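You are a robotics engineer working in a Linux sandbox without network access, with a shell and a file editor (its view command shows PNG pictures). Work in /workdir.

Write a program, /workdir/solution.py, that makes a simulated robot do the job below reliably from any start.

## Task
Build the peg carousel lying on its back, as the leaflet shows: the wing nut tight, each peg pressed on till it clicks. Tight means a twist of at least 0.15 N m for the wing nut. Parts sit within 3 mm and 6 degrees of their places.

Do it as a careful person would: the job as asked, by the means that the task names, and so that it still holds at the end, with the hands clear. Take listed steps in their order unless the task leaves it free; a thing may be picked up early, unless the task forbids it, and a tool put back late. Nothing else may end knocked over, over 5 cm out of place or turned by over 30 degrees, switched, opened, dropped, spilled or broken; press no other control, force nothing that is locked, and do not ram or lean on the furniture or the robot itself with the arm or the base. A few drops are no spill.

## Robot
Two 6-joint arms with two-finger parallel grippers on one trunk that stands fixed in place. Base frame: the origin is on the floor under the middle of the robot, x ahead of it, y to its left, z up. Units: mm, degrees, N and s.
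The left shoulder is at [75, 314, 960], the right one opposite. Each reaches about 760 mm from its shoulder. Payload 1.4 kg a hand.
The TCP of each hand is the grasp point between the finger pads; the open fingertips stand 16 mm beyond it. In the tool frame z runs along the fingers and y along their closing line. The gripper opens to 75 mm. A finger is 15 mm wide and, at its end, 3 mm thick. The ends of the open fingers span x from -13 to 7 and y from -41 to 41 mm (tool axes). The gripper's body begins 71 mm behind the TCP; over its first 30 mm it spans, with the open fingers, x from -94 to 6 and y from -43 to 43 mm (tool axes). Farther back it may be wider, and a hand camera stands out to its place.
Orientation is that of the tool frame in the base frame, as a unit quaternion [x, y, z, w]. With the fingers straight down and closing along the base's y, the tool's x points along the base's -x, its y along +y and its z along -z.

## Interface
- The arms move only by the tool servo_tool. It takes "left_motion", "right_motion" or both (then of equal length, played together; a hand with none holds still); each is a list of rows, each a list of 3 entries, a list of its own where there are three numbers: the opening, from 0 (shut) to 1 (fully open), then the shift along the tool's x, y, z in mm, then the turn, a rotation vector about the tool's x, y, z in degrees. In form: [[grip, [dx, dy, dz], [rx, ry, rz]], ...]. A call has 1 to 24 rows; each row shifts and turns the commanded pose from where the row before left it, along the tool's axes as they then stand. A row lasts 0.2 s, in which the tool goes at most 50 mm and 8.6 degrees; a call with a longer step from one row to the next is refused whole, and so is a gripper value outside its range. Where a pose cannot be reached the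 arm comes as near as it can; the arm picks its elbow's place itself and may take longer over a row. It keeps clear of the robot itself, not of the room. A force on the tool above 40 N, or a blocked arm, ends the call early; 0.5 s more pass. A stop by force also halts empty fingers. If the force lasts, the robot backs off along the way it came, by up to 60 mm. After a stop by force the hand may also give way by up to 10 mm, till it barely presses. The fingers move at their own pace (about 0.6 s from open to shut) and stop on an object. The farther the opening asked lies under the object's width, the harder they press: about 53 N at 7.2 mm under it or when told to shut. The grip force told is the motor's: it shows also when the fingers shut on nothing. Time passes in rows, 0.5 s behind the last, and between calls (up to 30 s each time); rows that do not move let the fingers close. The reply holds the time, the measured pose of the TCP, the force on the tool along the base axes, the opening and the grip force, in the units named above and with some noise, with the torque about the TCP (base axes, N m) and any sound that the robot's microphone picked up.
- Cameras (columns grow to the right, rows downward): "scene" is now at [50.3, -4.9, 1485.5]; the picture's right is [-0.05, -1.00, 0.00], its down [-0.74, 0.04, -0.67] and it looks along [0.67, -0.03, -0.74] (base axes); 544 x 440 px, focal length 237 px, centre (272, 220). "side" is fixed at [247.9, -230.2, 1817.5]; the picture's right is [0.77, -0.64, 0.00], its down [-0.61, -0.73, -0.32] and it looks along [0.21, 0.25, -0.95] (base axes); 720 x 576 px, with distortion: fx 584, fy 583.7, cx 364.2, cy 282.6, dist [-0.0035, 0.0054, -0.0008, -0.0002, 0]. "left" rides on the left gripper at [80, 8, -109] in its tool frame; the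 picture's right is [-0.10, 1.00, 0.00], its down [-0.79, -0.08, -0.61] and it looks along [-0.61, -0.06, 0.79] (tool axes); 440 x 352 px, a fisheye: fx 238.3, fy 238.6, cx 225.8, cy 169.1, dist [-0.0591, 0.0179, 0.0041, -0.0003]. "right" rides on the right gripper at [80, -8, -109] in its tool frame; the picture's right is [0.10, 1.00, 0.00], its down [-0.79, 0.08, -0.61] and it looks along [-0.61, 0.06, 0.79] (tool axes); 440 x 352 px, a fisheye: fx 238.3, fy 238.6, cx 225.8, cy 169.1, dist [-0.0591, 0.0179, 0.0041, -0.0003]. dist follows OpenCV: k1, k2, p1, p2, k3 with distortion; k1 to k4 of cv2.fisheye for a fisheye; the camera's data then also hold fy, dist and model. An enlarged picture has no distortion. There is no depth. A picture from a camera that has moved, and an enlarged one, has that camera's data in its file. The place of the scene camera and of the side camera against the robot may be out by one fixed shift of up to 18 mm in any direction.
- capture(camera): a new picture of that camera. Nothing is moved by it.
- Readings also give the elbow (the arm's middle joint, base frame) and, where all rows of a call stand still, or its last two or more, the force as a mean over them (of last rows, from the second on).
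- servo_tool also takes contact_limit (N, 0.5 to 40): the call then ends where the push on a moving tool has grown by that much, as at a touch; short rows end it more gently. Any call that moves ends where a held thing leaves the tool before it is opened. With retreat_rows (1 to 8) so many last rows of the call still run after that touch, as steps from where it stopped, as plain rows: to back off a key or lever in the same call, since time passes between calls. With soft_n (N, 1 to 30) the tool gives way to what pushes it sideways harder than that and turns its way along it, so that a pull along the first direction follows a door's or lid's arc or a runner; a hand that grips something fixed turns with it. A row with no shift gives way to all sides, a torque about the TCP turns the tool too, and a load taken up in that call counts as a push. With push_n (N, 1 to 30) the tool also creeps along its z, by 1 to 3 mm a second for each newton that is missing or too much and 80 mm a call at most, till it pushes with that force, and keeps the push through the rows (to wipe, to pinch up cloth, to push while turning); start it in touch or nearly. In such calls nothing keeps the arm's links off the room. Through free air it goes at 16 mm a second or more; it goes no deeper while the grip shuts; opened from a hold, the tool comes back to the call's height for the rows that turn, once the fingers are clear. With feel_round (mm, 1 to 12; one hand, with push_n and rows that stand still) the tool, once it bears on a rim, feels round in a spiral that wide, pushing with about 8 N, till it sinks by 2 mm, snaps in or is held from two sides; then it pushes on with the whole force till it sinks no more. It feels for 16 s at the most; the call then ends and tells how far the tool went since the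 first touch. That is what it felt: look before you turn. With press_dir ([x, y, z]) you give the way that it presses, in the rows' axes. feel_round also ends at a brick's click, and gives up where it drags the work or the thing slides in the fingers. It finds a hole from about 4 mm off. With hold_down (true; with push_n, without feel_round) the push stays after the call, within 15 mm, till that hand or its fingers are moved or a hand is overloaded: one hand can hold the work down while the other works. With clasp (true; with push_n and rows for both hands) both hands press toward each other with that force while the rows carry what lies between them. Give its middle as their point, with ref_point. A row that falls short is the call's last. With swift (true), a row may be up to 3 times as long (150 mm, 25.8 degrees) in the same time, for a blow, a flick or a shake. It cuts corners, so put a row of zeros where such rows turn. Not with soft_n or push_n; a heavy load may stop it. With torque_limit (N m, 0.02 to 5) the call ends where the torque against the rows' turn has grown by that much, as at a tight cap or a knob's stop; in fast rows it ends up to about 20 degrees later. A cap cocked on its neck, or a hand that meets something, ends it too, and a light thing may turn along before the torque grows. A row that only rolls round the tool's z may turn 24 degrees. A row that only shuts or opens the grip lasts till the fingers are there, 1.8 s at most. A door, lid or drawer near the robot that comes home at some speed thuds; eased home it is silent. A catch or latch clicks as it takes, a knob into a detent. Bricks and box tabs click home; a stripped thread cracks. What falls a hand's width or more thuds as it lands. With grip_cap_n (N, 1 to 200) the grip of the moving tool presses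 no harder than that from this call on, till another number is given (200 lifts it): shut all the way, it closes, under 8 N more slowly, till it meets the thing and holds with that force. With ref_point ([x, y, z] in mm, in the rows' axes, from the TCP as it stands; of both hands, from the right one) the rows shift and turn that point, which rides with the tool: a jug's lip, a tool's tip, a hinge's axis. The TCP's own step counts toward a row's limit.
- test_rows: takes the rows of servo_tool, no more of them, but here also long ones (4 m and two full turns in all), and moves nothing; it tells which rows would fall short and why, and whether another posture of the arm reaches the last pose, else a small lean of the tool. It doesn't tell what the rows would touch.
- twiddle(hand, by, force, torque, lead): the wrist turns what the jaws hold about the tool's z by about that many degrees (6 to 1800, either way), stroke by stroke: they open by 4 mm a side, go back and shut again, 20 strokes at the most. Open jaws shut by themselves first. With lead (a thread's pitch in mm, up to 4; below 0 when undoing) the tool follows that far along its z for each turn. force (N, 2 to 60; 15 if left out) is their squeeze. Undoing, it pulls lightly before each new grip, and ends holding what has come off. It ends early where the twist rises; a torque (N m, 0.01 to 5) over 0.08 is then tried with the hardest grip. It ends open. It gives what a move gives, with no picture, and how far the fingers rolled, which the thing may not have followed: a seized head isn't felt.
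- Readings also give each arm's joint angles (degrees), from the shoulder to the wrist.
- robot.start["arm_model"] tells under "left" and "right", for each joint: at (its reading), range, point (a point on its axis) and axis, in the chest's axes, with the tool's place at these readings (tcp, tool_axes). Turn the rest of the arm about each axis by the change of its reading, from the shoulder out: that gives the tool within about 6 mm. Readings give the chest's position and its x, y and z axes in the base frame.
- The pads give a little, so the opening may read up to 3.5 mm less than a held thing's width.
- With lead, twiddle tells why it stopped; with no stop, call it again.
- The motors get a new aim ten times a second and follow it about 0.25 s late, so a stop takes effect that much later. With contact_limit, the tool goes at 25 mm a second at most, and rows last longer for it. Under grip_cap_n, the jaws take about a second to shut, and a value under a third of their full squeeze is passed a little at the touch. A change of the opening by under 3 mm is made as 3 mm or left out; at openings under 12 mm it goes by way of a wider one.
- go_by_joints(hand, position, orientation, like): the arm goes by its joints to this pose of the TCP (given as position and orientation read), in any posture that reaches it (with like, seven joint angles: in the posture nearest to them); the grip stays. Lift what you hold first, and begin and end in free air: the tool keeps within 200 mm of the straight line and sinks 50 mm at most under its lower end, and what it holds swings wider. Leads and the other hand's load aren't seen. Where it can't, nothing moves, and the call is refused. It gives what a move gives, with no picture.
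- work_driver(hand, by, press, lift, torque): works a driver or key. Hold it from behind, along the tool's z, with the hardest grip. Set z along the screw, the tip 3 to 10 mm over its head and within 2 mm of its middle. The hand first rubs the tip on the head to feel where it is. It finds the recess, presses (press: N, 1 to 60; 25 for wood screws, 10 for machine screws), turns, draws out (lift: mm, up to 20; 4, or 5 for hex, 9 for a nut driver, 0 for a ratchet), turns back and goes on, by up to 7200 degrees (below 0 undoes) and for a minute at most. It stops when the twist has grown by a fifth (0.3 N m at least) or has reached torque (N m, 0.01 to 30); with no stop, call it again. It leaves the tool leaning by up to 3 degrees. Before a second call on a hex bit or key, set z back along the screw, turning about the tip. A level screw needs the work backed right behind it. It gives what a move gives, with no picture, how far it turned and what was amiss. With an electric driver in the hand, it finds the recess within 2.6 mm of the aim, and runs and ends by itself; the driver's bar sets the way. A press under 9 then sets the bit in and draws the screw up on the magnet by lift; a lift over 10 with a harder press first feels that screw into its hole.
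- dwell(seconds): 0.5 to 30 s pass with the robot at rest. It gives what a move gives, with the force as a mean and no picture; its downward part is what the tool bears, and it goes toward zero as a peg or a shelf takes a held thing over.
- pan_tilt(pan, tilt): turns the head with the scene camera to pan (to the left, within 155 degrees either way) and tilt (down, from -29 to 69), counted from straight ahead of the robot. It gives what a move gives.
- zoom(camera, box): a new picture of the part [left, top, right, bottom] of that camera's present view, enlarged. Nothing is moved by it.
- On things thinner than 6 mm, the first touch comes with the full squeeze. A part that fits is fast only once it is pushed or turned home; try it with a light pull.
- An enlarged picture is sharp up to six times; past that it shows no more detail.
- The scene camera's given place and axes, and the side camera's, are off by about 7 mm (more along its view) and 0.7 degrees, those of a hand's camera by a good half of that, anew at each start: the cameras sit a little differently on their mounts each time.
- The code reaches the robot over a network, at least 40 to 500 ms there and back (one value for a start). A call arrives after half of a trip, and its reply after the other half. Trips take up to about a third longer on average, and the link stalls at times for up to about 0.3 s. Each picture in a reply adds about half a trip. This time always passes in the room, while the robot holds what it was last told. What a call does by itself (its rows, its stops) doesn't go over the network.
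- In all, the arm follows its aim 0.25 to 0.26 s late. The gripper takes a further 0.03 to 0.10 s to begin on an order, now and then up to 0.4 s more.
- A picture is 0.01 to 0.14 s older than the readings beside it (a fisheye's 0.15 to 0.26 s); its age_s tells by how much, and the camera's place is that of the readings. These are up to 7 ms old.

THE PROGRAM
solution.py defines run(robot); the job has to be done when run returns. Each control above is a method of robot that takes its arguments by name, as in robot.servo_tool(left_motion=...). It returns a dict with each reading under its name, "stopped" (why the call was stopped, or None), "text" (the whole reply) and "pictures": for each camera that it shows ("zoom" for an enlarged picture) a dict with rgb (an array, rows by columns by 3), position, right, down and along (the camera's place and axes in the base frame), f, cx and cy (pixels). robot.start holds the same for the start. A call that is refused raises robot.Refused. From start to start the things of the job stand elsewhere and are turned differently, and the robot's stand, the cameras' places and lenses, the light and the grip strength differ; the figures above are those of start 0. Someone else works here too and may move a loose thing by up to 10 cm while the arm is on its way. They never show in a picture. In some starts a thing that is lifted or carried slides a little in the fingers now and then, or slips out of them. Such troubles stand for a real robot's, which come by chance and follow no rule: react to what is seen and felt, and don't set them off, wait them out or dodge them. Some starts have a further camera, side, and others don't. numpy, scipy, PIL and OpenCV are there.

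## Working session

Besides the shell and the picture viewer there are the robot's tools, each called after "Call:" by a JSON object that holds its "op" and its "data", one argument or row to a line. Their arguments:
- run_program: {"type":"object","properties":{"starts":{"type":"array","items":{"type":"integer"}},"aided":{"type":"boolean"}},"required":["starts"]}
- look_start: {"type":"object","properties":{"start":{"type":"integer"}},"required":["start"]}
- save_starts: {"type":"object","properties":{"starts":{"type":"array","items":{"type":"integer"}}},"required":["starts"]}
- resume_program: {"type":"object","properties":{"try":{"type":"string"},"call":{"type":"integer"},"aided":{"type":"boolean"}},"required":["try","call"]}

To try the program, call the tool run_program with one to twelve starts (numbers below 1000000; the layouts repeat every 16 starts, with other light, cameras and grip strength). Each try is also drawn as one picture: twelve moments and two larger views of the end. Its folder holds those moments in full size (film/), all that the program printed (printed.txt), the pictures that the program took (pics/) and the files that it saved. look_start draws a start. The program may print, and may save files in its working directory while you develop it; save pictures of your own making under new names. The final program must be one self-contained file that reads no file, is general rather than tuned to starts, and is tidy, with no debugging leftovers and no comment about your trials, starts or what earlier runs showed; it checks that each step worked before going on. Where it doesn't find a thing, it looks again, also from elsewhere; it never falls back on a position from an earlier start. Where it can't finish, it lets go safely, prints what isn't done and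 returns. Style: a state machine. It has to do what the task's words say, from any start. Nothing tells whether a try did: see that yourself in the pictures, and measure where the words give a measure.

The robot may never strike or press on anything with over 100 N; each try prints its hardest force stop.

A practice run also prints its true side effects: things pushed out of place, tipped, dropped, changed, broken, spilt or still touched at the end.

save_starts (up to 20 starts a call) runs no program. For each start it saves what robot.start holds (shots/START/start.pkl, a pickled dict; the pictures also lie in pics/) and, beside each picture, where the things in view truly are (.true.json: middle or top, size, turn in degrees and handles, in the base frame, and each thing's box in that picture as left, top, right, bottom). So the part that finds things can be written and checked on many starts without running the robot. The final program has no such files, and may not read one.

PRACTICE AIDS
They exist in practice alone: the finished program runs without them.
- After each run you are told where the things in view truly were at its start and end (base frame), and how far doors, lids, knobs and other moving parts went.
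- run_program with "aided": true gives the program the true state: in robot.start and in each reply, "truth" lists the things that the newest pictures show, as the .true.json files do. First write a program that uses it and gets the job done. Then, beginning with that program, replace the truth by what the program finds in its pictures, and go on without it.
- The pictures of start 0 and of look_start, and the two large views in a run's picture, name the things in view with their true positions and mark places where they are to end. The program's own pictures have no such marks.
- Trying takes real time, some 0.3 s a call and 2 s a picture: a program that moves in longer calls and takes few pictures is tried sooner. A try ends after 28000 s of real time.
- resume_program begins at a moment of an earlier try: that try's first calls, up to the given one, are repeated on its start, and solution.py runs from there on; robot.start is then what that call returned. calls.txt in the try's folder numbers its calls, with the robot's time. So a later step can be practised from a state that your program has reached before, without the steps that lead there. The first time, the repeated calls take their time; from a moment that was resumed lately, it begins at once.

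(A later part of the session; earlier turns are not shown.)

```bash
cd /workdir && sed -n 1,260p src/j_job.py
```

```text
# ---------------------------------------------------------------------------------------------
# The state machine: each state is a method that returns the next one
# ---------------------------------------------------------------------------------------------
MOST_TROUBLES, MOST_SHIFTS, MOST_STROKES, MOST_STATES = 4, 5, 30, 600
HOVER = 4.5
PEG_PRESSES, MOST_LEAD = (8, 13, 17, 20, 23, 26, 29, 32), 140.0
SCREW_PRESS, TIGHT_TWIST = 24.0, 0.23


def backed_off(T, by):
    return T @ pose((0, 0, -by))


class Job:
    def __init__(self, robot):
        self.robot, self.table = robot, Table(robot)
        self.hands = {side: Hand(robot, side) for side in ("left", "right")}
        self.hand = self.hands["left"]
        self.task = self.step = self.part = self.held = self.base = self.turn = self.stroke = self.located = None
        self.arm_height, self.touch = TABLE_Z, 0.0
        self.troubles = self.shifts = self.strokes = 0
        self.twists = [0.1]

    def run(self, state=None):
        state = state or self.survey
        for _ in range(MOST_STATES):
            trace("STATE", state.__name__)  # dbg
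            checkpoint(self, state)  # dbg
            try:
                state = state()
            except (Trouble, self.robot.Refused) as trouble:
                print(f"{state.__name__}: {trouble}")
                trace("TROUBLE", trouble)  # dbg
                self.troubles += 1
                state = self.recover if self.troubles < MOST_TROUBLES + 3 else None
            if state is None:
                break
        undone = [step.kind.name for step in self.table.steps if not step.done or step in self.table.unseen]
        undone += ["tightening the wing nut"] * (not self.table.tight)
        print("Not done: " + ", ".join(undone) if undone else "The carousel is built.")

    # ----- helpers ---------------------------------------------------------------------------
    @property
    def height(self):
        """A height at which the hand in use, and what it holds, passes over everything."""
        return 850.0 if self.hand.side == "left" and self.table.pending(ARMS) else 905.0

    def site(self):
        return choose_site(self.hands.values() if not self.table.tight else [self.hands[PEGS.side]], self.table)

    def in_hand(self):
        return [(self.step.kind.shape, self.hand.tool @ self.held)] if self.part else []

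    def sight(self, shape, guess, radius, others=(), turns=(0,), level=True):
        """Finds an upright thing with the camera of the hand in use."""
        others = list(others) + self.in_hand()
        view = self.hand.look(shape.around(guess, radius + 8))
        fit = find_shape(view, shape, guess, radius, others, turns)
        if radius > 25 and fit.good(0.4):
            view = self.hand.look(shape.around(fit.T, 8))
            fit = find_shape(view, shape, fit.T, 4, others)
        show(view, [(shape, fit.T)], f"sight {fit.share:.2f}", others)  # dbg
        if not fit.good(0.5):
            raise Trouble("a part is not where it was seen before")
        T = upright(self.hand.level_by(fit, guess[2, 3]), guess[2, 3]) if level else upright(fit.T, fit.T[2, 3])
        trace("sight", fit.share, fit.count, "raw", (fit.T - guess)[:3, 3], "now", (T - guess)[:2, 3], wrap(yaw_of(T) - yaw_of(guess)), "zero", self.hand.chain.zero)  # dbg
        return T

    def sight_hub(self, radius, turns=(-6, 0, 6)):
        table = self.table
        table.hub = self.sight(table.carousel(), table.hub, radius, turns=turns)

    def sight_nut(self, turns):
        table = self.table
        nut = self.sight(NUT, table.hub @ table.nut.place, 9, turns=turns, level=False)
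        table.hub = flat(*nut[:2, 3], TABLE_Z, yaw_of(table.hub))
        table.nut.place = inv(table.hub) @ nut
        return nut

    def close_in(self, kind, grasp):
        """From just short of a grasp, goes in and grips."""
        hand = self.hand
        hand.move(hand.line(backed_off(grasp, 15)), pace=0.2)
        hand.steer(backed_off(grasp, 15), 2.0)
        hand.move(hand.line(grasp), pace=0.12)
        self.take(kind, grasp)

    def take(self, kind, grasp):
        hand = self.hand
        hand.steer(grasp, 1.2)
        trace("grasp error", (inv(grasp) @ hand.tool)[:3, 3], rotvec(inv(grasp) @ hand.tool))  # dbg
        hand.grip(0)
        trace("width", hand.width)  # dbg
        if not -4.5 < hand.width - kind.width < 2.5:
            raise Trouble(f"the fingers have missed the {kind.name}")

    def let_go(self, opening, back=30.0):
        hand = self.hand
        hand.relax()
        hand.grip(opening)
        self.held = self.part = None
        hand.clicked = False
        if back:
            hand.move(hand.line(shifted(hand.tool, back * UP)), pace=0.2)

    @property
    def seat(self):
        carrier = self.step.carrier
        return self.base @ (inv(carrier.seat) if carrier else pose()) @ self.step.seat @ self.turn

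    def measure_held(self, slack):
        """Finds the held part in a close picture, which is also returned."""
        hand, kind = self.hand, self.step.kind
        part, others = hand.tool @ self.held, self.table.built()
        view = hand.look(apply(part, kind.focus))
        fit = fit_shape(view, kind.shape, part, slack, others, reaches=(20, 12, 8, 5, 3, 2.5))
        show(view, [(kind.shape, fit.T)], f"held {fit.share:.2f}", others)  # dbg
        if not fit.good(0.4, 25):
            raise Trouble(f"the {kind.name} is not to be seen in the fingers")
        trace("held", fit.share, fit.count, (inv(part) @ fit.T)[:3, 3], rotvec(inv(part) @ fit.T))  # dbg
        self.held = inv(hand.tool) @ fit.T
        return view

    def measure_hub(self, first):
        table, hand, others = self.table, self.hand, self.in_hand()
        if first:
            view = hand.look(HUB.around(table.hub, 24))
            fit = find_shape(view, table.carousel(), table.hub, 22, others, (-4, 0, 4), (10, 10, 3, 1, 1, 6))
            show(view, [(table.carousel(), fit.T)], f"first {fit.share:.2f}", others)  # dbg
            table.hub = fit.T
        view = hand.look(HUB.around(table.hub, 6))
        slack = (8, 8, 8, 3, 3, 6) if first else (6, 6, 3, 1, 1, 4)
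        fit = find_shape(view, table.carousel(), table.hub, 4, others, (-4, 0, 4), slack)
        show(view, [(table.carousel(), fit.T)], f"hub {fit.share:.2f}", others)  # dbg
        trace("hub fit", fit.share, fit.count)  # dbg
        if not fit.good(0.45):
            raise Trouble("the hub is not where it was seen before")
        self.base = table.hub = hand.level_by(fit, TABLE_Z) if first else fit.T

    def measure_arm(self, first, view):
        """Finds the arm that is to carry the peg. Its height is not taken from the picture."""
        table, arm = self.table, self.step.carrier
        others = self.in_hand() + table.built(arm)
        guess = upright(table.hub @ arm.place, self.arm_height)
        fit = Fit(guess) if first else fit_shape(view, ARM, guess, (4, 4, 0.1, 0.1, 0.1, 1.5), others, (16, 10, 6, 4, 3))
        if not fit.good(0.6):
            view = self.hand.look(apply(guess, ring(48, ARM_TOP, (ARM_STUD - 12, 0))))
            fit = find_shape(view, ARM, guess, 16, others, (-4, 0, 4), (10, 10, 0.1, 0.1, 0.1, 6))
        show(view, [(ARM, fit.T)], f"arm {fit.share:.2f}", others)  # dbg
        trace("arm fit", fit.share, fit.count, (inv(guess @ pose((96, 0, 17))) @ fit.T @ pose((96, 0, 17)))[:2, 3], yaw_of(inv(guess) @ fit.T))  # dbg
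        if not fit.good(0.45):
            raise Trouble("an arm is not where it was seen before")
        self.take_arm(fit.T)

    def take_arm(self, T):
        """Takes in the pose of the peg's arm, which has some play in its slot."""
        table, arm = self.table, self.step.carrier
        self.base = upright(T, self.arm_height)
        arm.place = arm.seat @ flat(0, 0, 0, np.clip(yaw_of(inv(table.hub @ arm.seat) @ T), -5, 5))
        self.step.place = arm.place @ inv(arm.seat) @ self.step.seat
        table.hub = upright(T @ inv(arm.place), TABLE_Z)

    def feel_arm(self, rise):
        """Takes in that touch has found the arm this much higher, on the line of sight, than it was thought."""
        ray = (self.seat - self.hand.tool @ self.hand.mount)[:3, 3]
        self.arm_height += rise
        self.take_arm(shifted(self.base, ray * rise / ray[2]))
        trace("feel", rise, "arm height", self.arm_height)  # dbg

    @property
    def offset(self):
        """The held part's pose from its seat."""
        return inv(self.seat) @ self.hand.tool @ self.held

    def measure(self, first=False):
        """Finds the held part and what it goes onto."""
        kind = self.step.kind
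        view = self.measure_held(kind.play if first else np.minimum(kind.play, 1.0))
        if self.step.carrier:
            self.measure_arm(first, view)
        else:
            self.measure_hub(first)
        trace("measure off", self.offset[:3, 3], rotvec(self.offset), "base", self.base[2, 3], np.degrees(self.base[:2, 2]), true_offset(self), "zero", self.hand.chain.zero)  # dbg

    def landing(self, height):
        """The turn of the shoulder alone that brings the part to this height over its seat, and its pose then."""
        hand = self.hand
        turns = np.arange(-5, 8, 0.05)
        poses = [inv(self.seat) @ hand.chain.forward(hand.joints + turn * SHOULDER) @ self.held
                 for turn in turns]
        best = int(np.argmin([abs(T[2, 3] - height) for T in poses]))
        return turns[best], poses[best]

    # ----- states ----------------------------------------------------------------------------
    def survey(self):
        """With both hands aside, finds everything with the head's camera."""
        for hand in self.hands.values():
            hand.park(905.0)
            if hand.opening and not hand.mount_known:
                hand.find_fingers()
        self.located = None
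        self.table.survey(self.part and self.part.kind)
        return self.plan

    def plan(self):
        """Chooses the next task and the hand for it."""
        table = self.table
        if table.nut.done and not table.tight:
            hand, self.task = choose_stroke(self.hands.values(), (table.hub @ table.nut.place)[:3, 3])[0], self.reach_nut
        elif table.pending():
            kind = table.pending()[0].kind
            hand, self.task = self.hands[kind.side], self.fetch
            options = table.pending(kind) if kind is PEGS else table.pending()[:1]
            held = self.held if self.part and self.part.kind is kind else None
            costs = [step_cost(hand, table, table.hub, step, held) for step in options]
            self.step = options[int(np.argmin(costs))]
            site, loss = self.site()
            trace("plan", kind.name, np.array(costs), table.hub[:2, 3], yaw_of(table.hub), "site", site[:2], loss, "edge", table.edge)  # dbg
            patience = self.shifts + bool(self.part)
            ill_placed = kind in (ARMS, DISCS) and loss > (60 if table.riders() else 12) + 20 * patience
            if ill_placed or min(costs) > 6 + 4 * patience:
                hand, self.task = choose_shift(hand, self.hands.values(), table, site)[0], self.shift_hub
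            elif held is not None:
                self.task = self.carry
        else:
            return self.inspect
        if self.part and self.task != self.carry:
            hand, self.task = self.hand, self.put_back
        if hand is not self.hand:
            self.hand.park(905.0)
            self.hand = hand
        return self.task if self.located is hand else self.locate

    def locate(self):
        """Finds the hub with the hand's own camera, which ties the head's view to that hand."""
        table, hand, before = self.table, self.hand, self.table.hub
        poses = [pose(before[:3, 3], tool_turn(yaw, pitch)) @ pose((-15, 0, 0)) for yaw in ALL_ROUND for pitch in (0, 12, 24, 36)]
        poses = [backed_off(T, (T[2, 3] - self.height) / T[2, 2]) for T in poses]
        hand.move(hand.route(min(poses, key=lambda T: strain(hand, T) + angle_between(-UP, T[:3, 2]) / 10
                                 + abs(hand.chain.inverse(T)[5]) / 50), self.height))
        hand.reset_aim()
        self.sight_hub(48)
        if self.located is None:
            table.correct((table.hub - before)[:3, 3])
        if table.nut.done and not self.part:
            self.sight_nut(NUTS.sways)
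        self.located = hand
        return self.task if HUB.distance(before, table.hub) < 8 else self.plan

    def shift_hub(self):
        """Puts the hub where there is room, turned so that the next seats can be reached."""
        table, hand = self.table, self.hand
        self.shifts += 1
        if self.shifts > MOST_SHIFTS:
            raise Trouble("the hub will not stay within reach")
        kind, site = table.handle()[0], self.site()[0]
        grasp, turn = choose_shift(self.hands[self.step.kind.side], [hand], table, site)[1:]
        target = flat(*site, yaw_of(table.hub) + turn)
        trace("shift", hand.side, table.hub[:2, 3], yaw_of(table.hub), "to", target[:2, 3], yaw_of(target), "grasp", rotvec(grasp @ pose(turn=tool_turn(0).T)))  # dbg
        hand.opening = kind.opening
```

```bash
cd /workdir && sed -n 260,490p src/j_job.py; cat dev/lib.py
```

```text
        hand.opening = kind.opening
        hand.move(hand.route(backed_off(table.hub @ table.handle()[1] @ grasp, 32), self.height))
        hand.reset_aim()
        self.sight_hub(18)
        if kind is WINGS:
            self.sight_nut((-8, 0, 8))
        self.close_in(kind, table.hub @ table.handle()[1] @ grasp)
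        grasp = inv(table.hub) @ hand.tool
        if table.riders():
            way = hub_way(table.hub, site, turn + 3.0 * np.sign(turn) * (kind is HUBS), 20) + [target]
            hand.move(hand.line(*(shifted(hub, -1.0 * UP) @ grasp for hub in way)), pace=0.45)
        else:
            hand.move(hand.route(shifted(target, 12 * UP) @ grasp, hand.tool[2, 3] + 45), pace=0.5)
            hand.move(hand.line(shifted(target, -5 * UP) @ grasp), pace=0.08)
        table.hub = upright(hand.tool @ inv(grasp), TABLE_Z)
        self.let_go(kind.opening, 45)
        self.sight_hub(16, (-12, -6, 0, 6, 12))
        trace("hub off target", (inv(target) @ table.hub)[:2, 3], yaw_of(inv(target) @ table.hub))  # dbg
        return self.plan

    def fetch(self):
        """Takes a part for the step in hand."""
        table, hand, kind = self.table, self.hand, self.step.kind
        seats = kind.variants(table.hub @ self.step.seat)

        def best_grasp(part):
            return choose_grasp(hand, kind, part.T, seats, obstacles(table.strewn(part) + table.built()),
                                obstacles(table.strewn(part) + [b for b in table.built() if b[0] is PEG]))

        parts = [part for part in table.loose if part.kind is kind]
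        part = min(parts, key=lambda part: best_grasp(part)[0] + apart(part.T, table.hub) / 200, default=None)
        if part is None or best_grasp(part)[1] is None:
            raise Trouble(f"no {kind.name} is to be had")
        hand.opening = kind.opening
        hand.move(hand.route(backed_off(part.T @ best_grasp(part)[1], 60), self.height))
        hand.reset_aim()
        seen = self.sight(kind.shape, part.T, 25, turns=(-5, 0, 5))
        table.correct((seen - part.T)[:3, 3])
        part.T = seen
        cost, grasp, held = best_grasp(part)
        trace("grasp", kind.name, part.T[:2, 3], cost, grasp is not None and rotvec(grasp @ pose(turn=tool_turn(0).T)))  # dbg
        if grasp is None:
            raise Trouble(f"the {kind.name} is out of reach")
        hand.move(hand.line(backed_off(part.T @ grasp, 50), backed_off(part.T @ grasp, 28)), pace=0.5)
        part.T = self.sight(kind.shape, part.T, 4, table.strewn(part))
        self.close_in(kind, part.T @ grasp)
        table.loose.remove(part)
        self.part, self.held = part, held @ pose(((inv(hand.tool @ held) @ part.T)[:3, 3] * (1, 0, 1)))
        self.task = self.carry
        return self.locate if kind is PEGS else self.carry

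    def carry(self):
        """Brings the part over its seat, high enough to see what is under it."""
        table, hand, kind = self.table, self.hand, self.step.kind
        seat, points = table.hub @ self.step.seat, obstacles(table.strewn())
        self.turn = min(kind.variants(pose()), key=lambda turn: strain(hand, seat @ turn @ inv(self.held), kind.width + 12, points))
        over = shifted(seat @ self.turn, (kind.entry + (70 if kind is DISCS else 25)) * UP)
        hand.move(hand.route(over @ inv(self.held), self.height))
        self.measure(first=True)
        return self.align

    def align(self):
        """Hovers so that lowering the shoulder alone will put the part on its pin or stud."""
        hand, kind = self.hand, self.step.kind
        for attempt in range(6):
            entry = self.seat @ pose((0, 0, kind.entry - 1))
            joints = hand.chain.inverse(entry @ inv(self.held))
            lever = np.linalg.norm((entry[:3, 3] - hand.chain.base)[:2]) - SHOULDER_OUT
            hover = hand.chain.forward(joints - SHOULDER * np.degrees((HOVER + 1) / lever))
            if row_share(hand.tool, hover) > 0.2:
                hand.move(hand.line(shifted(hover, 3 * UP)), pace=0.15)
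            hand.steer(hover, 0.6 * kind.tolerance, apply(self.held, (0, 0, 0)))
            self.measure()
            off = self.landing(kind.entry - 1)[1]
            trace("landing", off[:2, 3], rotvec(off))  # dbg
            if np.linalg.norm(off[:2, 3]) < kind.tolerance * (1 + 0.15 * attempt) and np.abs(rotvec(off)).max() < 2.5:
                return self.insert
        raise Trouble(f"the {kind.name} will not line up")

    def insert(self):
        """Lowers the part onto its pin or stud, and looks whether it has gone down."""
        hand, kind = self.hand, self.step.kind
        hand.clicked = False
        lowered = hand.joints + SHOULDER * (self.landing(kind.entry - 4)[0] + FRICTION_BAND[1] + 0.3)
        hand.send(list(np.linspace(hand.joints, lowered, 4)[1:]) + [lowered] * 2)
        height = self.offset[2, 3]
        trace("entered", self.offset[:3, 3], hand.force)  # dbg
        if height < kind.entry - 2 or kind is PEGS:
            hand.move(hand.line(shifted(hand.tool, (kind.rest - 2 - height) * UP)), pace=0.05)
        self.measure()
        self.touch = self.offset[2, 3]
        trace("force", hand.force)  # dbg
        if kind is PEGS:
            return self.press if self.touch < kind.entry + 1 else self.lift_off
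        return self.release if self.touch < kind.rest + 3.5 else self.lift_off

    def lift_off(self):
        """Lifts a part that has not gone home, to line it up again."""
        hand, kind = self.hand, self.step.kind
        if kind is PEGS:
            self.feel_arm(self.touch - kind.entry)
        hand.move(hand.line(shifted(hand.tool, (kind.entry + HOVER + 2 - self.offset[2, 3]) * UP)), 0.1)
        self.step.tries += 1
        if self.step.tries % 4 == 0:
            raise Trouble(f"the {kind.name} will not go down")
        return self.align

    def press(self):
        """Presses the peg harder and harder till it clicks."""
        hand = self.hand
        joints = hand.joints
        for force in PEG_PRESSES:
            aim = joints + hand.give(joints, self.held[:3, 3], -force * UP)
            if np.linalg.norm((hand.nominal.forward(aim) - hand.read)[:3, 3]) > MOST_LEAD:
                break
            hand.send([aim] * 3)
            trace("press", force, hand.force, self.offset[:3, 3])  # dbg
            if hand.clicked:
                hand.relax()  # dbg
                trace("snapped", self.offset[:3, 3], hand.force)  # dbg
                self.measure()  # dbg
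                return self.release
        hand.send([joints] * 3)
        self.measure()
        home = self.offset[2, 3] < self.touch - 6 and np.linalg.norm(self.offset[:2, 3]) < 3
        return self.release if home else self.lift_off

    def release(self):
        """Lets go, and checks that the part has stayed on its seat."""
        table, hand, step = self.table, self.hand, self.step
        place = self.seat if step.carrier else hand.tool @ self.held
        self.let_go(step.kind.width + 16, 22)
        table.hub = upright(table.hub, TABLE_Z)
        if step is table.nut:
            step.place = inv(table.hub) @ upright(place, place[2, 3])
        view = hand.look(step.kind.shape.around(place, 8))
        fit = find_shape(view, step.kind.shape, place, 8, table.built(), slack=(4, 4, 4, 3, 3, 6))
        show(view, [(step.kind.shape, fit.T)], f"released {fit.share:.2f}", table.built())  # dbg
        trace("released", fit.share, fit.count, (inv(place) @ fit.T)[:3, 3], rotvec(inv(place) @ fit.T))  # dbg
        step.done = fit.good(0.5, 25) or step.kind is PEGS
        if not fit.good(0.5, 25):
            raise Trouble(f"the {step.kind.name} is not to be seen on its seat")
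        self.troubles = self.shifts = 0
        return self.plan

    def reach_nut(self):
        """Brings the open fingers down round the nut."""
        table, hand = self.table, self.hand
        nut = table.hub @ table.nut.place
        grasp, end = self.stroke = choose_stroke([hand], nut[:3, 3])[1:]
        trace("stroke", hand.side, rotvec(grasp @ pose(turn=tool_turn(90).T)), end)  # dbg
        hand.opening = FULL_OPENING
        hand.move(hand.route(flat(*nut[:3, 3] + 30 * UP, end + 90) @ grasp, nut[2, 3] + 70))
        self.sight_hub(16)
        nut = self.sight_nut(range(-90, 90, 10))
        hand.move(hand.line(flat(*nut[:3, 3] + 4 * UP, end + 90) @ grasp), pace=0.15)
        return self.screw

    def screw(self):
        """One stroke on the wing nut, pressing down so that the table holds the carousel against the twist."""
        table, hand, (grasp, end) = self.table, self.hand, self.stroke
        self.strokes += 1
        if self.strokes > MOST_STROKES:
            raise Trouble("the wing nut does not get tight")
        nut = table.hub @ table.nut.place
        start = end + 10 + (yaw_of(nut) - end - 10) % 180
        now = end + 90 + wrap(yaw_of(hand.tool @ inv(grasp)) - end - 90)
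        hand.move(hand.line(*(flat(*nut[:3, 3] + 2 * UP, yaw) @ grasp for yaw in np.linspace(now, start, 12))), pace=0.85)
        hand.reset_aim()
        nut = self.sight_nut((-8, 0, 8))
        start += wrap(yaw_of(nut) - start, 180)
        self.take(WINGS, flat(*nut[:3, 3], start) @ grasp)
        axis = (hand.tool @ inv(grasp))[:3, 3]
        load = (inv(grasp)[:3, 3], -SCREW_PRESS * UP)
        hand.move([hand.joints] * 3, load=load)
        yaws = np.linspace(start, end, int((start - end) / 36) + 2)
        for first, last in zip(yaws, yaws[1:]):
            hand.move([hand.chain.inverse(flat(*axis, yaw) @ grasp) for yaw in np.linspace(first, last, 6)[1:]], 0.85, load)
            self.twists.append(hand.twist)
            table.tight = hand.twist - np.median(self.twists) > TIGHT_TWIST
            if table.tight:
                break
        trace("twists", np.array(self.twists[-len(yaws) + 1:]) * 100, "force", hand.force, "z", nut[2, 3])  # dbg
        table.nut.place = flat(*table.nut.place[:3, 3], yaw_of(inv(table.hub) @ hand.tool @ inv(grasp)))
        self.let_go(FULL_OPENING, 30 * table.tight)
        return self.survey if table.tight else self.screw

    def put_back(self):
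        """Sets the held part down where it came from; a peg goes beside the pin that it stood on."""
        table, hand, part = self.table, self.hand, self.part
        places = [shifted(part.T, 20 * (part.kind is PEGS) * heading(yaw)) for yaw in ALL_ROUND]
        place = min(places, key=lambda T: tray_gap(table.trays, T[:3, 3]))
        hand.move(hand.route(shifted(place, 12 * UP) @ inv(self.held), self.height))
        hand.steer(shifted(place, 12 * UP) @ inv(self.held), 1.0, self.held[:3, 3])
        hand.move(hand.line(shifted(place, -3 * UP) @ inv(self.held)), pace=0.05)
        self.let_go(part.kind.opening)
        return self.survey if self.troubles < MOST_TROUBLES else self.leave

    def recover(self):
        """After a trouble: keeps a part that is still held for one more look round, else frees the hand."""
        hand = self.hand
        hand.relax()
        if self.part and hand.width > self.part.kind.width - 5:
            if self.part.kind is PEGS and hand.clicked:
                return self.release
            return self.survey if self.troubles == 1 else self.put_back
        trace("TRUTH", [(t["name"], t["centre"], t["yaw"], t["tilt"]) for _, _, t in true_poses()])  # dbg
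        if not hand.opening:
            self.let_go(hand.width + 16)
        return self.survey if self.troubles < MOST_TROUBLES else self.leave

    def inspect(self):
        """With the hands clear, looks whether every part is in its place."""
        self.survey()
        return self.plan if self.table.pending() else None

    def leave(self):
        for hand in self.hands.values():
            hand.park(905.0)


def run(robot):
    Job(robot).run()
import glob as _g
import pickle,json,time,os,sys,traceback
from PIL import Image
for _f in sorted(_g.glob('/workdir/src/[a-y]_*.py')): exec(compile(open(_f).read(),_f,'exec'))
np.set_printoptions(precision=1,suppress=True,linewidth=200,legacy='1.25')
def load(f):
    p=json.load(open(f[:-4]+'.json')); p['rgb']=np.array(Image.open(f).convert('RGB')); return View(p)
def draw(v,items,scale=1.5,others=()):
    im=cv2.resize(v.rgb,None,fx=scale,fy=scale,interpolation=cv2.INTER_CUBIC).clip(0,255).astype(np.uint8)
    for sh,T in items:
        e=Edges(v,sh,T,[o for o in list(items)+list(others) if o[1] is not T],most=300)
        if not len(e.point): continue
        px,t,a=e.locate(v,T); tg,_,s=e.search(v,T,3)
        ok=(np.linalg.norm(tg-px,axis=1)<1.3)&(s>0.1)
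        for p,o in zip(px,ok):
            cv2.circle(im,tuple((((p+0.5)*scale-0.5)*16).astype(int)),10,(0,0,255) if o else (255,0,0),-1,cv2.LINE_AA,4)
    return im
def save(ims,f,cols=2):
    h=max(i.shape[0] for i in ims);w=max(i.shape[1] for i in ims)
    M=np.zeros((h*((len(ims)+cols-1)//cols),w*cols,3),np.uint8)
    for k,i in enumerate(ims): M[k//cols*h:k//cols*h+i.shape[0],k%cols*w:k%cols*w+i.shape[1]]=i
    Image.fromarray(M).save(f)
DBG={'n':0,'calls':[],'log':None,'clock':0,'robot':None}
def trace(*a):
    s=' '.join(f'{x:.2f}' if isinstance(x,(float,np.floating)) else str(x) for x in a)
    if DBG['log'] is None: print(s); return
    DBG['log'].write(f"[{DBG['robot'].n}] {s}\n"); DBG['log'].flush()
def unload(L): return [(s2,T@T2) for s,T in L for s2,T2 in getattr(s,'things',[(s,np.eye(4))])]
def show(v,items,tag='',others=(),index=False):
    if DBG['log'] is None: return
    n=DBG['robot'].n
    pickle.dump(dict(pic=DBG['robot'].pics,camera=v.camera,screens=[T for s,T in v.screens],tag=tag,items=[(NAMES[id(getattr(s,'bare',s))],T) for s,T in items],others=[(NAMES[id(s)],T) for s,T in unload(others)+[x for i in items for x in unload([i])[1:]]],
        f=v.f,centre=v.centre,rgb=cv2.imencode('.png',v.rgb.astype(np.uint8))[1]),open(next(f for k in range(99) for f in [f'dbg_{n:04d}_{k}.pkl'] if not os.path.exists(f)),'wb'))
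SHAPES=dict(hub=HUB,arm=ARM,disc=DISC,nut=NUT,peg=PEG); NAMES={id(v):k for k,v in SHAPES.items()}
def unshow(f):
    d=pickle.load(open(f,'rb')); C=d['camera']
    v=View(dict(rgb=cv2.imdecode(d['rgb'],1),f=d['f'],cx=d['centre'][0]+0.5,cy=d['centre'][1]+0.5,position=C[:3,3],right=C[:3,0],down=C[:3,1],along=C[:3,2]))
    v.screens=list(zip([PALM,FINGERS[-1],FINGERS[1]],d['screens']))
    return v,[(SHAPES[n],T) for n,T in d['items']],[(SHAPES[n],T) for n,T in d['others']],d['tag']
def log_call(h):
    r=h.reply
    DBG['calls'].append((DBG['robot'].n,h.side,h.joints,h.nominal.inverse(h.aim),np.array(r.get(h.side+'_mean force',h.force)),np.array(r[h.side+'_torque']),h.width,h.chain.zero))
    extra={k:v for k,v in r.items() if not k.startswith(('left','right','chest','head','clock','text','pictures','truth','stops so','stopped'))}
    known=('left','right','chest','head','clock','stops so')
    lines=[l for l in r['text'].split('\n') if not l.startswith(known)]
    if lines or extra: trace('   !!',lines,extra)
class Spy:
    def __init__(s,robot):
        s.r=robot; s.n=0; s.pics=0; s.Refused=robot.Refused; s.start=dict(robot.start)
        if 'arm_model' not in s.start or 'left' not in s.start.get('pictures',{}):
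            s.start['arm_model']=pickle.load(open('/workdir/shots/0/start.pkl','rb'))['arm_model']
            s.start['pictures']={c:robot.capture(camera=c)['pictures'][c] for c in ('left','right','scene')}; s.n=3
    def __getattr__(s,k):
        def f(**kw):
            s.n+=1; r=getattr(s.r,k)(**kw)
            if r.get('truth'): DBG['truth']=r['truth']
            return r
        return f
def debug_run(robot,fn):
    DBG['robot']=Spy(robot); DBG['log']=open('log.txt','w'); t=time.time()
    try: fn(DBG['robot'])
    finally:
        pickle.dump(DBG['calls'],open('calls.pkl','wb')); print('real %.0f s, cpu %.0f s'%(time.time()-t,time.process_time()))

KINDS={k:v for k,v in globals().items() if isinstance(v,(Kind,Shape))}
class _P(pickle.Pickler):
    def persistent_id(s,o):
        if isinstance(o,Spy): return 'robot'
        for k,v in KINDS.items():
            if o is v: return k
        if isinstance(o,dict) and 'rgb' in o and 'dist' in o: return ('lens',{k:v for k,v in o.items() if k!='rgb'},o['rgb'].shape)
        if isinstance(o,dict) and 'pictures' in o: return ('reply',)
class _U(pickle.Unpickler):
    def persistent_load(s,k):
        if k=='robot': return DBG['robot']
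        if isinstance(k,tuple): return dict(k[1],rgb=np.zeros(k[2],np.uint8)) if k[0]=='lens' else {}
        return KINDS[k]
def checkpoint(job,state):
    if DBG['log'] is None: return
    _P(open(f"ck_{DBG['robot'].n:04d}.pkl",'wb')).dump((job,state.__name__))
    pickle.dump(DBG['calls'],open('calls.pkl','wb'))
    stop=DBG.get('stop')
    if stop and stop(job,state.__name__): raise SystemExit
def dev_run(robot,resume=None,stop=None,state=None,fix=None):
    DBG['stop']=stop; DBG['log']=open('log.txt','w'); t=time.time()
    if resume:
        DBG['robot']=spy=Spy.__new__(Spy); spy.r=robot; spy.pics=0; spy.Refused=robot.Refused; spy.start=robot.start; spy.n=resume[1]
        job,name=_U(open(_g.glob(f'/workdir/runs/{resume[0]}*/ck_{resume[1]:04d}.pkl')[0],'rb')).load()
    else:
        DBG['robot']=Spy(robot); job=Job(DBG['robot']); name='survey'
    try:
        if fix: fix(job)
        job.run(getattr(job,state or name))
    except SystemExit: pass
    except Exception: traceback.print_exc(limit=-3)
    finally:
        pickle.dump(DBG['calls'],open('calls.pkl','wb')); print('real %.0f s, cpu %.0f s'%(time.time()-t,time.process_time()))

def true_poses():
    T=DBG.get('truth') or []
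    if isinstance(T,dict): T=T.get('things',[t for v in T.values() if isinstance(v,dict) for t in v.get('things',[])])
    out=[]
    for t in T:
        c=np.array(t['centre']); n=t['name']
        if n=='carousel hub': out.append((HUB,flat(*(c-37*heading(t['yaw']+90))[:2],740,t['yaw']+60),t))
        elif n=='carousel arm': out.append((ARM,flat(*c,t['yaw'])@pose((-48.75,0,-14)),t))
        elif n in('locking disc','wing nut','swivel peg'):
            sh={'locking disc':DISC,'wing nut':NUT,'swivel peg':PEG}[n]; out.append((sh,flat(*c,t['yaw'])@pose(-sh.middle),t))
    return out
def true_offset(job):
    P=true_poses(); st=job.step; me=job.hand.tool@job.held
    held=[p for p in P if p[0] is st.kind.shape]
    if not held: return ''
    h=min(held,key=lambda p:np.linalg.norm((p[1]-me)[:3,3])-2*min(p[1][2,3]-745,10))
    if st.carrier: seats=[T@pose((96,0,ARM_TOP)) for s,T,t in P if s is ARM]
    else: seats=[T@st.seat for s,T,t in P if s is HUB]
    if not seats: return ''
    seat=min(seats,key=lambda T:apart(T,h[1]))
    return f"TRUE {job.seat[:3,:3].T@(h[1]-seat)[:3,3]} tilt {h[2]['tilt']}"
```

```bash
cd /workdir && cat dev/t_arm2.py; cat tools/ed.py tools/lg.sh tools/multi.py; ls runs/033_start56 | head -20; W=200 tools/lg.sh 033_start56 | tail -120
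```

```text
from t_arm import *
ims=[]
for r,n,(v,items,others,tag),sh,cnt,d,dy,off,true in samples('runs/033_*'):
    A=items[0][1]; peg=others[0][1]
    if abs(A[2,3]-740)>3.5: continue
    G=A@pose((96,0,17))@inv(flat(*d,0,dy))@pose((-96,0,-17))
    fits=[fit_shape(v,ARM,G@flat(0,0,0,s),(2,2,0.1,0.1,0.1,2),others,(12,8,5,3,2.5)) for s in (-6,-3,0,3,6)]
    f=max(fits,key=lambda f:f.count*(2*f.share-1)); A=f.T
    cam=apply(inv(A),v.camera[:3,3])-(96,0,28)
    o=apply(inv(A),peg[:3,3])-(96,0,ARM_TOP); o0=apply(inv(items[0][1]),peg[:3,3])-(96,0,ARM_TOP); s=np.sign(o0[:2]@off[:2]); e=o-true*(s,s,1)
    print(r,n,'%.2f'%f.share,f.count,'moved',(inv(G@pose((96,0,17)))@A@pose((96,0,17)))[:2,3],'az %4.0f'%(np.degrees(np.arctan2(cam[1],cam[0]))),'ez %.1f'%e[2],'resid',(e-cam*e[2]/cam[2])[:2])
    if (r,n) in (('56',584),('56',836),('58',609),('50',613),('50',578),('53',676),('53',877),('54',1027),('55',684),('60',696),('61',616),('63',676)):
        im=draw(v,[(ARM,A)],2.2,others); c=(v.project(apply(A,(96,0,22)))*2.2).astype(int); ims.append(im[max(0,c[1]-150):c[1]+130,max(0,c[0]-110):c[0]+110])
save(ims,'v/a.png',6)
def sub(f,a,b,n=1):
    s=open(f).read(); assert s.count(a)>=1,(f,a); open(f,'w').write(s.replace(a,b) if n==0 else s.replace(a,b,n))
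def cut(f,a,b,new=''):
    s=open(f).read(); i=s.index(a); j=s.index(b,i) if b else len(s); open(f,'w').write(s[:i]+new+s[j:])
#!/bin/bash
# lg.sh RUN from to
grep -v "  steer" /workdir/runs/$1*/log.txt | sed 's/zero.*//' | awk -v a=${2:-0} -v b=${3:-99999} '{n=substr($1,2)+0} n>=a && n<=b' | cut -c1-${W:-170}
import sys,glob; sys.path.insert(0,'/workdir/dev')
from lib import *
# multi.py RUN start:call ...   (last dbg picture at or before the call)
ims=[]; sc=float([a[2:] for a in sys.argv if a.startswith('-x')][0]) if any(a.startswith('-x') for a in sys.argv) else 0.7
for a in [a for a in sys.argv[2:] if not a.startswith('-')]:
    s,n=a.split(':'); fs=[f for f in sorted(glob.glob(f'/workdir/runs/{sys.argv[1]}_start{s}/dbg_*.pkl')) if int(f.split('dbg_')[1][:4])<=int(n)]
    v,items,others,tag=unshow(fs[-1]); im=draw(v,items,sc,others); cv2.putText(im,f'{a} {tag}',(4,14),0,0.5,(255,0,0),1); ims.append(im)
save(ims,'/workdir/v/a.png',min(len(ims),int(1600/max(i.shape[1] for i in ims))))
calls.pkl
calls.txt
ck_0000.pkl
ck_0012.pkl
ck_0017.pkl
ck_0032.pkl
ck_0043.pkl
ck_0049.pkl
ck_0055.pkl
ck_0059.pkl
ck_0063.pkl
ck_0073.pkl
ck_0078.pkl
ck_0086.pkl
ck_0090.pkl
ck_0094.pkl
ck_0107.pkl
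ck_0111.pkl
ck_0121.pkl
ck_0125.pkl
[861] landing [0.2 1.2] [ 0.3  0.3 -0. ]
[861] STATE insert
[862] entered [-0.5  0.6  8.4] [-3.9 -2.7  2.8]
[864] held 0.89 91 [-0.1 -0.   0.3] [-0.  -0.1  0.2]
[864] arm fit 0.79 53 [-0.9  0.4] -0.04
[864] measure off [0.5 1.2 9.8] [0.3 0.3 0.2] base 737.12 [0. 0.] TRUE [ 4.4  1.3 10.6] tilt 1 
[864] force [ 1.6 -0.3  3.3]
[864] STATE press
[865] press 8 [-6.6 -4.5  5.1] [ 0.7 -0.1  7.4]
[866] press 13 [ 0.8 -0.3 11.7] [1.4 0.3 6.3]
[867] press 17 [-0.9 -0.6 14.7] [ 1.5 -0.3  5.2]
[868] press 20 [-1.6 -0.9 17.7] [ 1.4 -0.9  4. ]
[869] press 23 [ 2.6  1.2 21.3] [ 1.1 -1.   3.3]
[870] press 26 [ 1.3  0.9 23.4] [ 0.9 -2.3  1.3]
[871] press 29 [-2.5 -2.1 25.2] [ 1.  -1.8  1.3]
[872] press 32 [-2.7 -1.7 27.4] [-0.1 -3.2 -1.5]
[874] held 0.91 86 [ 0.  -0.  -0.2] [-0.1  0.2 -0.2]
[874] arm fit 0.66 71 [ 0.7 -1.5] -0.17
[874] measure off [ 1.3  3.8 11.5] [0.5 0.5 0.1] base 737.12 [0. 0.] TRUE [ 6.2  3.9 12.6] tilt 1 
[874] STATE lift_off
[874] feel -0.82 arm height 736.30
[875] STATE align
[883] held 0.91 86 [ 0.1  0.  -0.1] [0. 0. 0.]
[883] arm fit 0.63 76 [-0.2  0.6] 0.23
[883] measure off [ 0.8  2.3 16.9] [ 0.7 -0.2  0.1] base 736.30 [0. 0.] TRUE [ 6.   2.4 16.6] tilt 1 
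[883] landing [-0.2 -0.5] [-0.2  0.1  0.1]
[883] STATE insert
[884] entered [-0.1 -0.8  9.2] [-7.3 -4.8  2.4]
[886] held 0.91 86 [-0.   0.   0.1] [-0.  -0.   0.1]
[886] arm fit 0.79 61 [-1.4 -1.9] -0.13
[886] measure off [ 1.4  2.5 10.7] [ 0.2 -0.   0.2] base 736.30 [0. 0.] TRUE [ 6.   2.5 12.6] tilt 1 
[886] force [-7.9 -6.2 -1. ]
[886] STATE press
[887] press 8 [-0.1 -0.3  5.9] [2.4 2.9 8.5]
[888] press 13 [ 4.4  2.6 12.8] [2.9 2.6 7.1]
[889] press 17 [-0.9 -0.7 14.5] [2.6 1.8 5.6]
[890] press 20 [ 3.5  1.8 18.6] [3.1 2.  5. ]
[891] press 23 [ 2.2  1.1 21.1] [2.5 1.  3.8]
[892] press 26 [ 2.2  1.5 23.5] [ 2.1 -0.3  2. ]
[893] press 29 [-3.1 -2.  25.4] [1.7 0.3 1.5]
[894] press 32 [ 2.6  1.2 28.5] [ 1.7 -0.3  0.4]
[896] held 0.91 88 [-0.1 -0.1 -0. ] [-0.   0.1  0.1]
[897] arm fit 0.78 196 [-4.4  1.3] -0.36
[897] measure off [ 8.7  6.1 15.8] [ 1.1 -0.3  0.6] base 736.30 [0. 0.] TRUE [ 7.2  5.9 15.6] tilt 1 
[897] STATE lift_off
[897] feel 0.08 arm height 736.38
[898] STATE align
[910] held 0.91 87 [ 0.1  0.  -0.1] [ 0.  -0.  -0.1]
[910] arm fit 0.75 79 [-0.6 -0.2] 0.01
[910] measure off [ 1.9  2.3 15.6] [ 0.7 -0.8  0.3] base 736.38 [0. 0.] TRUE [ 0.2  1.9 15.6] tilt 1 
[910] landing [ 1. -0.] [-0.  -0.6  0.3]
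[910] STATE insert
[911] entered [0.5 0.  7.9] [-6.2 -4.3  1.5]
[913] held 0.90 87 [-0.  -0.   0.1] [-0. -0. -0.]
[913] arm fit 1.00 42 [-0.   0.9] 0.16
[913] measure off [0.3 0.  8.9] [ 0.  -0.4  0.2] base 736.38 [0. 0.] TRUE [-0.   0.5  8.6] tilt 0 
[913] force [4.2 2.4 3.3]
[913] STATE press
[914] press 8 [-2.2 -1.6  4.6] [ 0.5 -1.2  5.7]
[915] press 13 [-1.1 -1.1  9. ] [ 0.9 -1.7  1.9]
[916]    !! ['heard: snap'] {'heard': 'snap'}
[916] press 17 [ 1.9  0.9 13.1] [ 0.5 -1.6 -4. ]
[917] snapped [ 0.1 -0.4 -0.1] [-0.2 -0.4  2.3]
[918] held 0.90 77 [-0.  -0.   0.1] [-0.  -0.1  0.1]
[918] arm fit 1.00 43 [-0.  -0.4] -0.11
[918] measure off [0.  0.  0.1] [-0.1 -0.5  0.4] base 736.38 [0. 0.] TRUE [-0.   0.5  0.6] tilt 0 
[918] STATE release
[922] released 0.92 149 [0.2 0.1 1.6] [-0.  -0.6  0.9]
[922] STATE plan
[922] plan peg [0.] [364.6  70.6] -35.57 site [364.6  70.6] 0.00 edge 226.84
[922] STATE fetch
[925] reset [ 0.1 -0.   0.   0.   0.  -0. ] 1566.10
[926] sight 0.96 136 raw [ 0.4 -1.2 -1.1] now [ 0.5 -1. ] 1.40 
[926] grasp peg [ 399.9 -290.7] 0.00 [0. 0. 0.]
[928] sight 0.90 144 raw [ 0.6  0.5 -1.6] now [0.6 0.6] -0.04 
[932] grasp error [ 0.2 -0.5  1. ] [ 0.3 -0.1 -0. ]
[933] width 11.10
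[933] STATE locate
[936] reset [ 0.   0.  -0.1  0.   0.   0. ] 1584.40
[938] sight 0.65 431 raw [ 0.7  2.1 -0.1] now [1.  1.7] -0.24 
[938] STATE carry
[940] held 0.99 76 [ 0.5  0.3 -1.6] [ 0.3  0.3 -0. ]
[941] arm fit 0.72 80 [-11.9  -0.8] -0.62
[941] measure off [-13.8   1.8  35.3] [1.  0.9 0.6] base 736.38 [0. 0.] TRUE [-1.2  1.1 33.6] tilt 1 
[941] STATE align
[950] held 0.99 77 [-0.  -0.2  0. ] [-0.2  0.  -0. ]
[951] arm fit 0.69 171 [10.6 -0.3] -0.29
[951] measure off [13.5 -3.2 16.6] [-0.6 -0.9  0.2] base 736.38 [0. 0.] TRUE [13.2 -2.2 15.6] tilt 1 
[951] landing [10.5 -1. ] [ 0.1 -0.   0.2]
[954] held 1.00 77 [-0.1 -0.   0.2] [ 0.  -0.  -0.1]
[954] arm fit 0.60 108 [0.2 0.8] -0.33
[954] measure off [ 2.9 -1.4 15.6] [-0.4 -0.9 -0.1] base 736.38 [0. 0.] TRUE [ 3.  -0.4 14.6] tilt 1 
[954] landing [0.3 0.5] [ 0.1 -0.1 -0.1]
[954] STATE insert
[955] entered [0.  1.  8.5] [-2.1 -2.2  3.6]
[957] held 1.00 78 [-0.1 -0.1 -0.1] [-0.   0.2 -0.3]
[957] arm fit 0.69 67 [-1.8 -1.1] 0.09
[957] measure off [-1.  -0.   8.9] [ 0.   0.1 -0.3] base 736.38 [0. 0.] TRUE [ 1.  -0.6  7.6] tilt 0 
[957] force [1.8 0.9 2.2]
[957] STATE press
[958] press 8 [-0.3 -1.   5. ] [-0.   1.5  7.4]
[959] press 13 [0.3 0.  8.1] [-0.1  1.6  4.4]
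[960] press 17 [-0.6 -0.7 11.9] [-0.3  1.7  2.8]
[961] press 20 [-0.1  0.4 14.6] [-0.3  1.7  1.5]
[962]    !! ['heard: snap'] {'heard': 'snap'}
[962] press 23 [ 0.7  1.4 17.1] [-0.5  1.7 -2.6]
[963] snapped [-1.8  0.2  0.4] [-4.6 -4.4  1.1]
[964] held 0.98 53 [ 0.1  0.  -0.1] [-0. -0.  0.]
[964] arm fit 0.75 63 [ 1.7 -0.1] 0.13
[964] measure off [-0.   0.1  0.4] [ 0.2  0.2 -0.4] base 736.38 [0. 0.] TRUE [ 1.  -0.6  0.6] tilt 0 
[964] STATE release
[968] released 0.89 140 [ 0.2 -0.3  0.8] [0.  0.4 0. ]
[968] STATE plan
[968] STATE inspect
[976] hub 1.62 0.92 318 [-1.1  1.1  5.1] [ 0.6 -1.3 -1.4]
[977] seated [(1, 0.83), (1, 0.86), (1, 0.89), (1, 0.75), (1, 0.81), (1, 0.88), (1, 0.73), (1, 0.86), (1, 0.8), (1, 0.9), (1, 0.75), (1, 0.81), (1, 0.82), (1, 0.89)]
[977] spot 2 []
[977] spot 3 []
[977] spot 1 []
[977] spot 4 []
```

```bash
cd /workdir && ls runs | tail -16; cut -c1-220 runs/034*/log.txt | grep -v steer | head -60; W=200 tools/lg.sh 033_start52 120 175
```

```text
032_start22
032_start24
032_start31
033_start48
033_start50
033_start51
033_start52
033_start53
033_start54
033_start55
033_start56
033_start58
033_start60
033_start61
033_start63
034_start55
[379] STATE screw
[380] servo_tool 24 [315.6, -109.7, 803.0] [('locking ', [319.0, -119.0, 763.0], -54.0, 0), ('wing nut', [319.0, -119.0, 786.0], -108.0, 0)]
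[381] servo_tool 1 [316.1, -109.9, 803.4] [('locking ', [319.0, -119.0, 763.0], -54.0, 0), ('wing nut', [319.0, -119.0, 786.0], -108.0, 0)]
[382] go_by_joints 0 [316.2, -110.2, 803.3] [('locking ', [319.0, -119.0, 763.0], -54.0, 0), ('wing nut', [319.0, -119.0, 786.0], -108.0, 0)]
[382] reset [-0.1 -0.   0.  -0.  -0.  -0.1] 605.40
[383] sight 0.88 201 raw [ 3.6 -1.  -0. ] now [ 3.6 -1. ] -0.07 zero [-0.  -0.   1.2  1.6 -0.9 -1.2]
[384] servo_tool 3 [316.7, -110.8, 799.8] [('locking ', [319.0, -119.0, 763.0], -54.0, 0), ('wing nut', [319.0, -119.0, 786.0], -108.0, 0)]
[385] servo_tool 3 [316.9, -109.8, 800.8] [('locking ', [319.0, -119.0, 763.0], -54.0, 0), ('wing nut', [319.0, -119.0, 786.0], -108.0, 0)]
[386] servo_tool 3 [318.0, -109.4, 801.0] [('locking ', [319.0, -119.0, 763.0], -54.0, 0), ('wing nut', [319.0, -119.0, 786.0], -108.0, 0)]
[386] grasp error [ 1.  -0.4  0.5] [ 0.3 -0.2 -0.4]
[387] servo_tool 2 [318.1, -109.5, 801.0] [('locking ', [319.0, -119.0, 763.0], -54.0, 0), ('wing nut', [319.0, -119.0, 786.0], -108.0, 0)]
[387] width 41.00
[388] servo_tool 6 [315.1, -109.7, 797.5] [('locking ', [319.0, -119.0, 763.0], -54.0, 0), ('wing nut', [319.0, -119.0, 786.0], -108.0, 0)]
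[389] servo_tool 7 [318.2, -110.8, 797.1] [('locking ', [319.0, -119.0, 763.0], -54.0, 0), ('wing nut', [319.0, -119.0, 786.0], -136.0, 0)]
[389] twists [10.] force [ 0.5  0.1 20.9] z 774.65
[390] servo_tool 2 [319.6, -110.1, 799.8] [('locking ', [319.0, -119.0, 763.0], -54.0, 0), ('wing nut', [319.0, -119.0, 786.0], -136.0, 0)]
[391] servo_tool 2 [319.7, -109.9, 800.0] [('locking ', [319.0, -119.0, 763.0], -55.0, 0), ('wing nut', [319.0, -119.0, 786.0], -136.0, 0)]
[391] STATE screw
[392] servo_tool 24 [316.1, -111.7, 803.2] [('locking ', [319.0, -119.0, 763.0], -55.0, 0), ('wing nut', [319.0, -119.0, 786.0], -136.0, 0)]
[393] servo_tool 23 [320.6, -114.3, 802.3] [('locking ', [319.0, -119.0, 763.0], -55.0, 0), ('wing nut', [319.0, -119.0, 786.0], -136.0, 0)]
[394] go_by_joints 0 [320.3, -113.9, 802.2] [('locking ', [319.0, -119.0, 763.0], -55.0, 0), ('wing nut', [319.0, -119.0, 786.0], -136.0, 0)]
[394] reset [ 0.1  0.   0.  -0.   0.   0.1] 634.40
[395] sight 0.76 199 raw [-6.1 -5.   0.4] now [-6.1 -5. ] 0.11 zero [-0.  -0.   1.2  1.6 -0.9 -1.2]
[396] servo_tool 3 [314.1, -118.3, 800.9] [('locking ', [319.0, -119.0, 763.0], -55.0, 0), ('wing nut', [319.0, -119.0, 786.0], -136.0, 0)]
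[397] servo_tool 3 [315.7, -117.9, 800.8] [('locking ', [319.0, -119.0, 763.0], -55.0, 0), ('wing nut', [319.0, -119.0, 786.0], -136.0, 0)]
[397] grasp error [-0.3 -0.5  0.8] [0.1 0.2 0.2]
[398] servo_tool 2 [315.8, -118.1, 800.9] [('locking ', [319.0, -119.0, 763.0], -55.0, 0), ('wing nut', [319.0, -119.0, 786.0], -136.0, 0)]
[398] width 41.00
[399] servo_tool 6 [314.1, -118.3, 798.2] [('locking ', [319.0, -119.0, 763.0], -55.0, 0), ('wing nut', [319.0, -119.0, 786.0], -136.0, 0)]
[400] servo_tool 7 [312.2, -118.0, 798.5] [('locking ', [319.0, -120.0, 763.0], -55.0, 0), ('wing nut', [319.0, -120.0, 786.0], -165.0, 0)]
[401] servo_tool 7 [311.4, -115.7, 798.5] [('locking ', [319.0, -120.0, 763.0], -55.0, 0), ('wing nut', [319.0, -120.0, 786.0], 164.0, 0)]
[402] servo_tool 7 [311.8, -114.4, 798.8] [('locking ', [319.0, -120.0, 763.0], -55.0, 0), ('wing nut', [319.0, -120.0, 786.0], 134.0, 0)]
[403] servo_tool 7 [313.6, -113.4, 798.6] [('locking ', [319.0, -121.0, 763.0], -55.0, 0), ('wing nut', [319.0, -121.0, 786.0], 104.0, 0)]
[404] servo_tool 7 [315.8, -113.4, 798.4] [('locking ', [319.0, -121.0, 763.0], -55.0, 0), ('wing nut', [319.0, -121.0, 786.0], 74.0, 0)]
[405] servo_tool 7 [315.6, -114.0, 796.6] [('locking ', [319.0, -122.0, 763.0], -55.0, 0), ('wing nut', [318.0, -122.0, 786.0], 44.0, 0)]
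[405] twists [ 6.  5. 13.  4. 11. 10.] force [ 2.5  2.2 20.3] z 775.05
[406] servo_tool 2 [319.4, -113.5, 800.5] [('locking ', [318.0, -122.0, 763.0], -55.0, 0), ('wing nut', [318.0, -122.0, 786.0], 44.0, 0)]
[407] servo_tool 2 [318.5, -113.9, 799.9] [('locking ', [318.0, -122.0, 763.0], -55.0, 0), ('wing nut', [318.0, -122.0, 786.0], 45.0, 0)]
[407] STATE screw
[120] held 0.71 114 [-0.9  0.2 -0.8] [-0.  -0.4  0.2]
[122] hub fit 0.72 810
[122] measure off [-2.3 -7.7 33.3] [-0.5  1.1  0.2] base 740.64 [0.2 0.7] TRUE [-1.7 -7.6 32. ] tilt 2 
[122] STATE align
[128] held 0.70 91 [ 0.2 -0.1 -0.2] [-0.4  0.2  0.6]
[129] hub fit 0.71 848
[129] measure off [ 0.4  2.  14.5] [0.5 0.5 0.7] base 740.81 [0.1 0.7] TRUE [ 0.2  2.5 14. ] tilt 1 
[129] landing [-0.7  0.9] [0.2 0.7 0.7]
[134] held 0.70 83 [-0.1  0.   0.1] [ 0.1 -0.1  0.2]
[135] hub fit 0.69 838
[135] measure off [ 1.2  2.1 14.6] [0.6 0.1 0.3] base 740.68 [0.2 0.8] TRUE [ 1.2  2.3 14. ] tilt 1 
[135] landing [0.1 0.9] [0.3 0.4 0.3]
[135] STATE insert
[136] entered [-0.8 -1.1  7. ] [0.  0.2 2. ]
[138] held 0.74 54 [ 0.3 -0.1 -0.2] [ 0.2 -0.6  0. ]
[139] hub fit 0.73 846
[139] measure off [0.4 0.3 2.1] [ 0.3 -0.1  0.8] base 740.68 [0.1 0.7] TRUE [0.6 0.8 1. ] tilt 1 
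[139] force [ 3.7 -2.2  1.2]
[139] STATE release
[143] released 0.62 279 [ 0.4  0.8 -1.7] [-1.2  0.7 -1.3]
[143] STATE plan
[143] plan arm [0.1] [441.7 -54.3] -29.84 site [441. -54.] 1.47 edge 326.47
[143] STATE fetch
[145] reset [-0.   0.9 -1.2  1.  -0.  -0. ] 211.50
[146] sight 0.91 318 raw [ 7.  -0.4 -1.3] now [ 6.9 -0.6] -1.60 
[146] grasp arm [554.5 274.8] 1.92 [ 6. -0.  0.]
[148] TROUBLE a part is not where it was seen before
[148] STATE recover
[149] TRUTH [('carousel hub', [476.0, -47.0, 761.0], -88.0, 0), ('carousel arm', [500.0, -82.0, 754.0], -29.0, 0), ('carousel arm', [499.0, -13.0, 754.0], 29.0, 0), ('carousel arm', [441.0, -117.0, 75
[149] STATE survey
[157] hub 1.66 0.87 550 [-1.6  3.2  2.7] [-0.1 -1.3 -2.7]
[158] seated [(1, 0.85), (1, 0.87), (1, 0.9), (0, 0.17), (0, 0.18), (0, 0.12), (0, 0.25), (0, 0.37), (0, 0.04), (0, 0.05), (0, 0.05), (0, 0.0), (0, 0.0), (0, 0.0)]
[158] spot 2 [0.91, 0.92, 0.94, 0.94, 0.95, 0.97]
[158] spot 3 [0.76, 0.89]
[158] spot 1 [0.94]
[158] spot 4 [0.97, 0.97, 0.98]
[158] STATE plan
[158] plan arm [0.6] [441.9 -54.5] -27.73 site [438. -54.] 6.05 edge 326.00
[158] STATE locate
[161] reset [-0.  -0.1  0.1 -0.1  0.1 -0.3] 238.60
[163] sight 0.78 866 raw [0.3 2.9 2.1] now [0.6 5.1] -2.08 
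[163] STATE fetch
[165] reset [-0.1  0.4 -0.7  0.7 -0.  -0.1] 245.10
[166] sight 0.91 318 raw [ 5.   0.2 -1.5] now [ 5. -0.] -1.44 
[166] grasp arm [559.8 275.1] 1.93 [ 6. -0.  0.]
[168] TROUBLE a part is not where it was seen before
[168] STATE recover
[169] TRUTH [('carousel hub', [476.0, -47.0, 761.0], -88.0, 0), ('carousel arm', [500.0, -82.0, 754.0], -29.0, 0), ('carousel arm', [499.0, -13.0, 754.0], 29.0, 0), ('carousel arm', [441.0, -117.0, 75
[169] STATE survey
```

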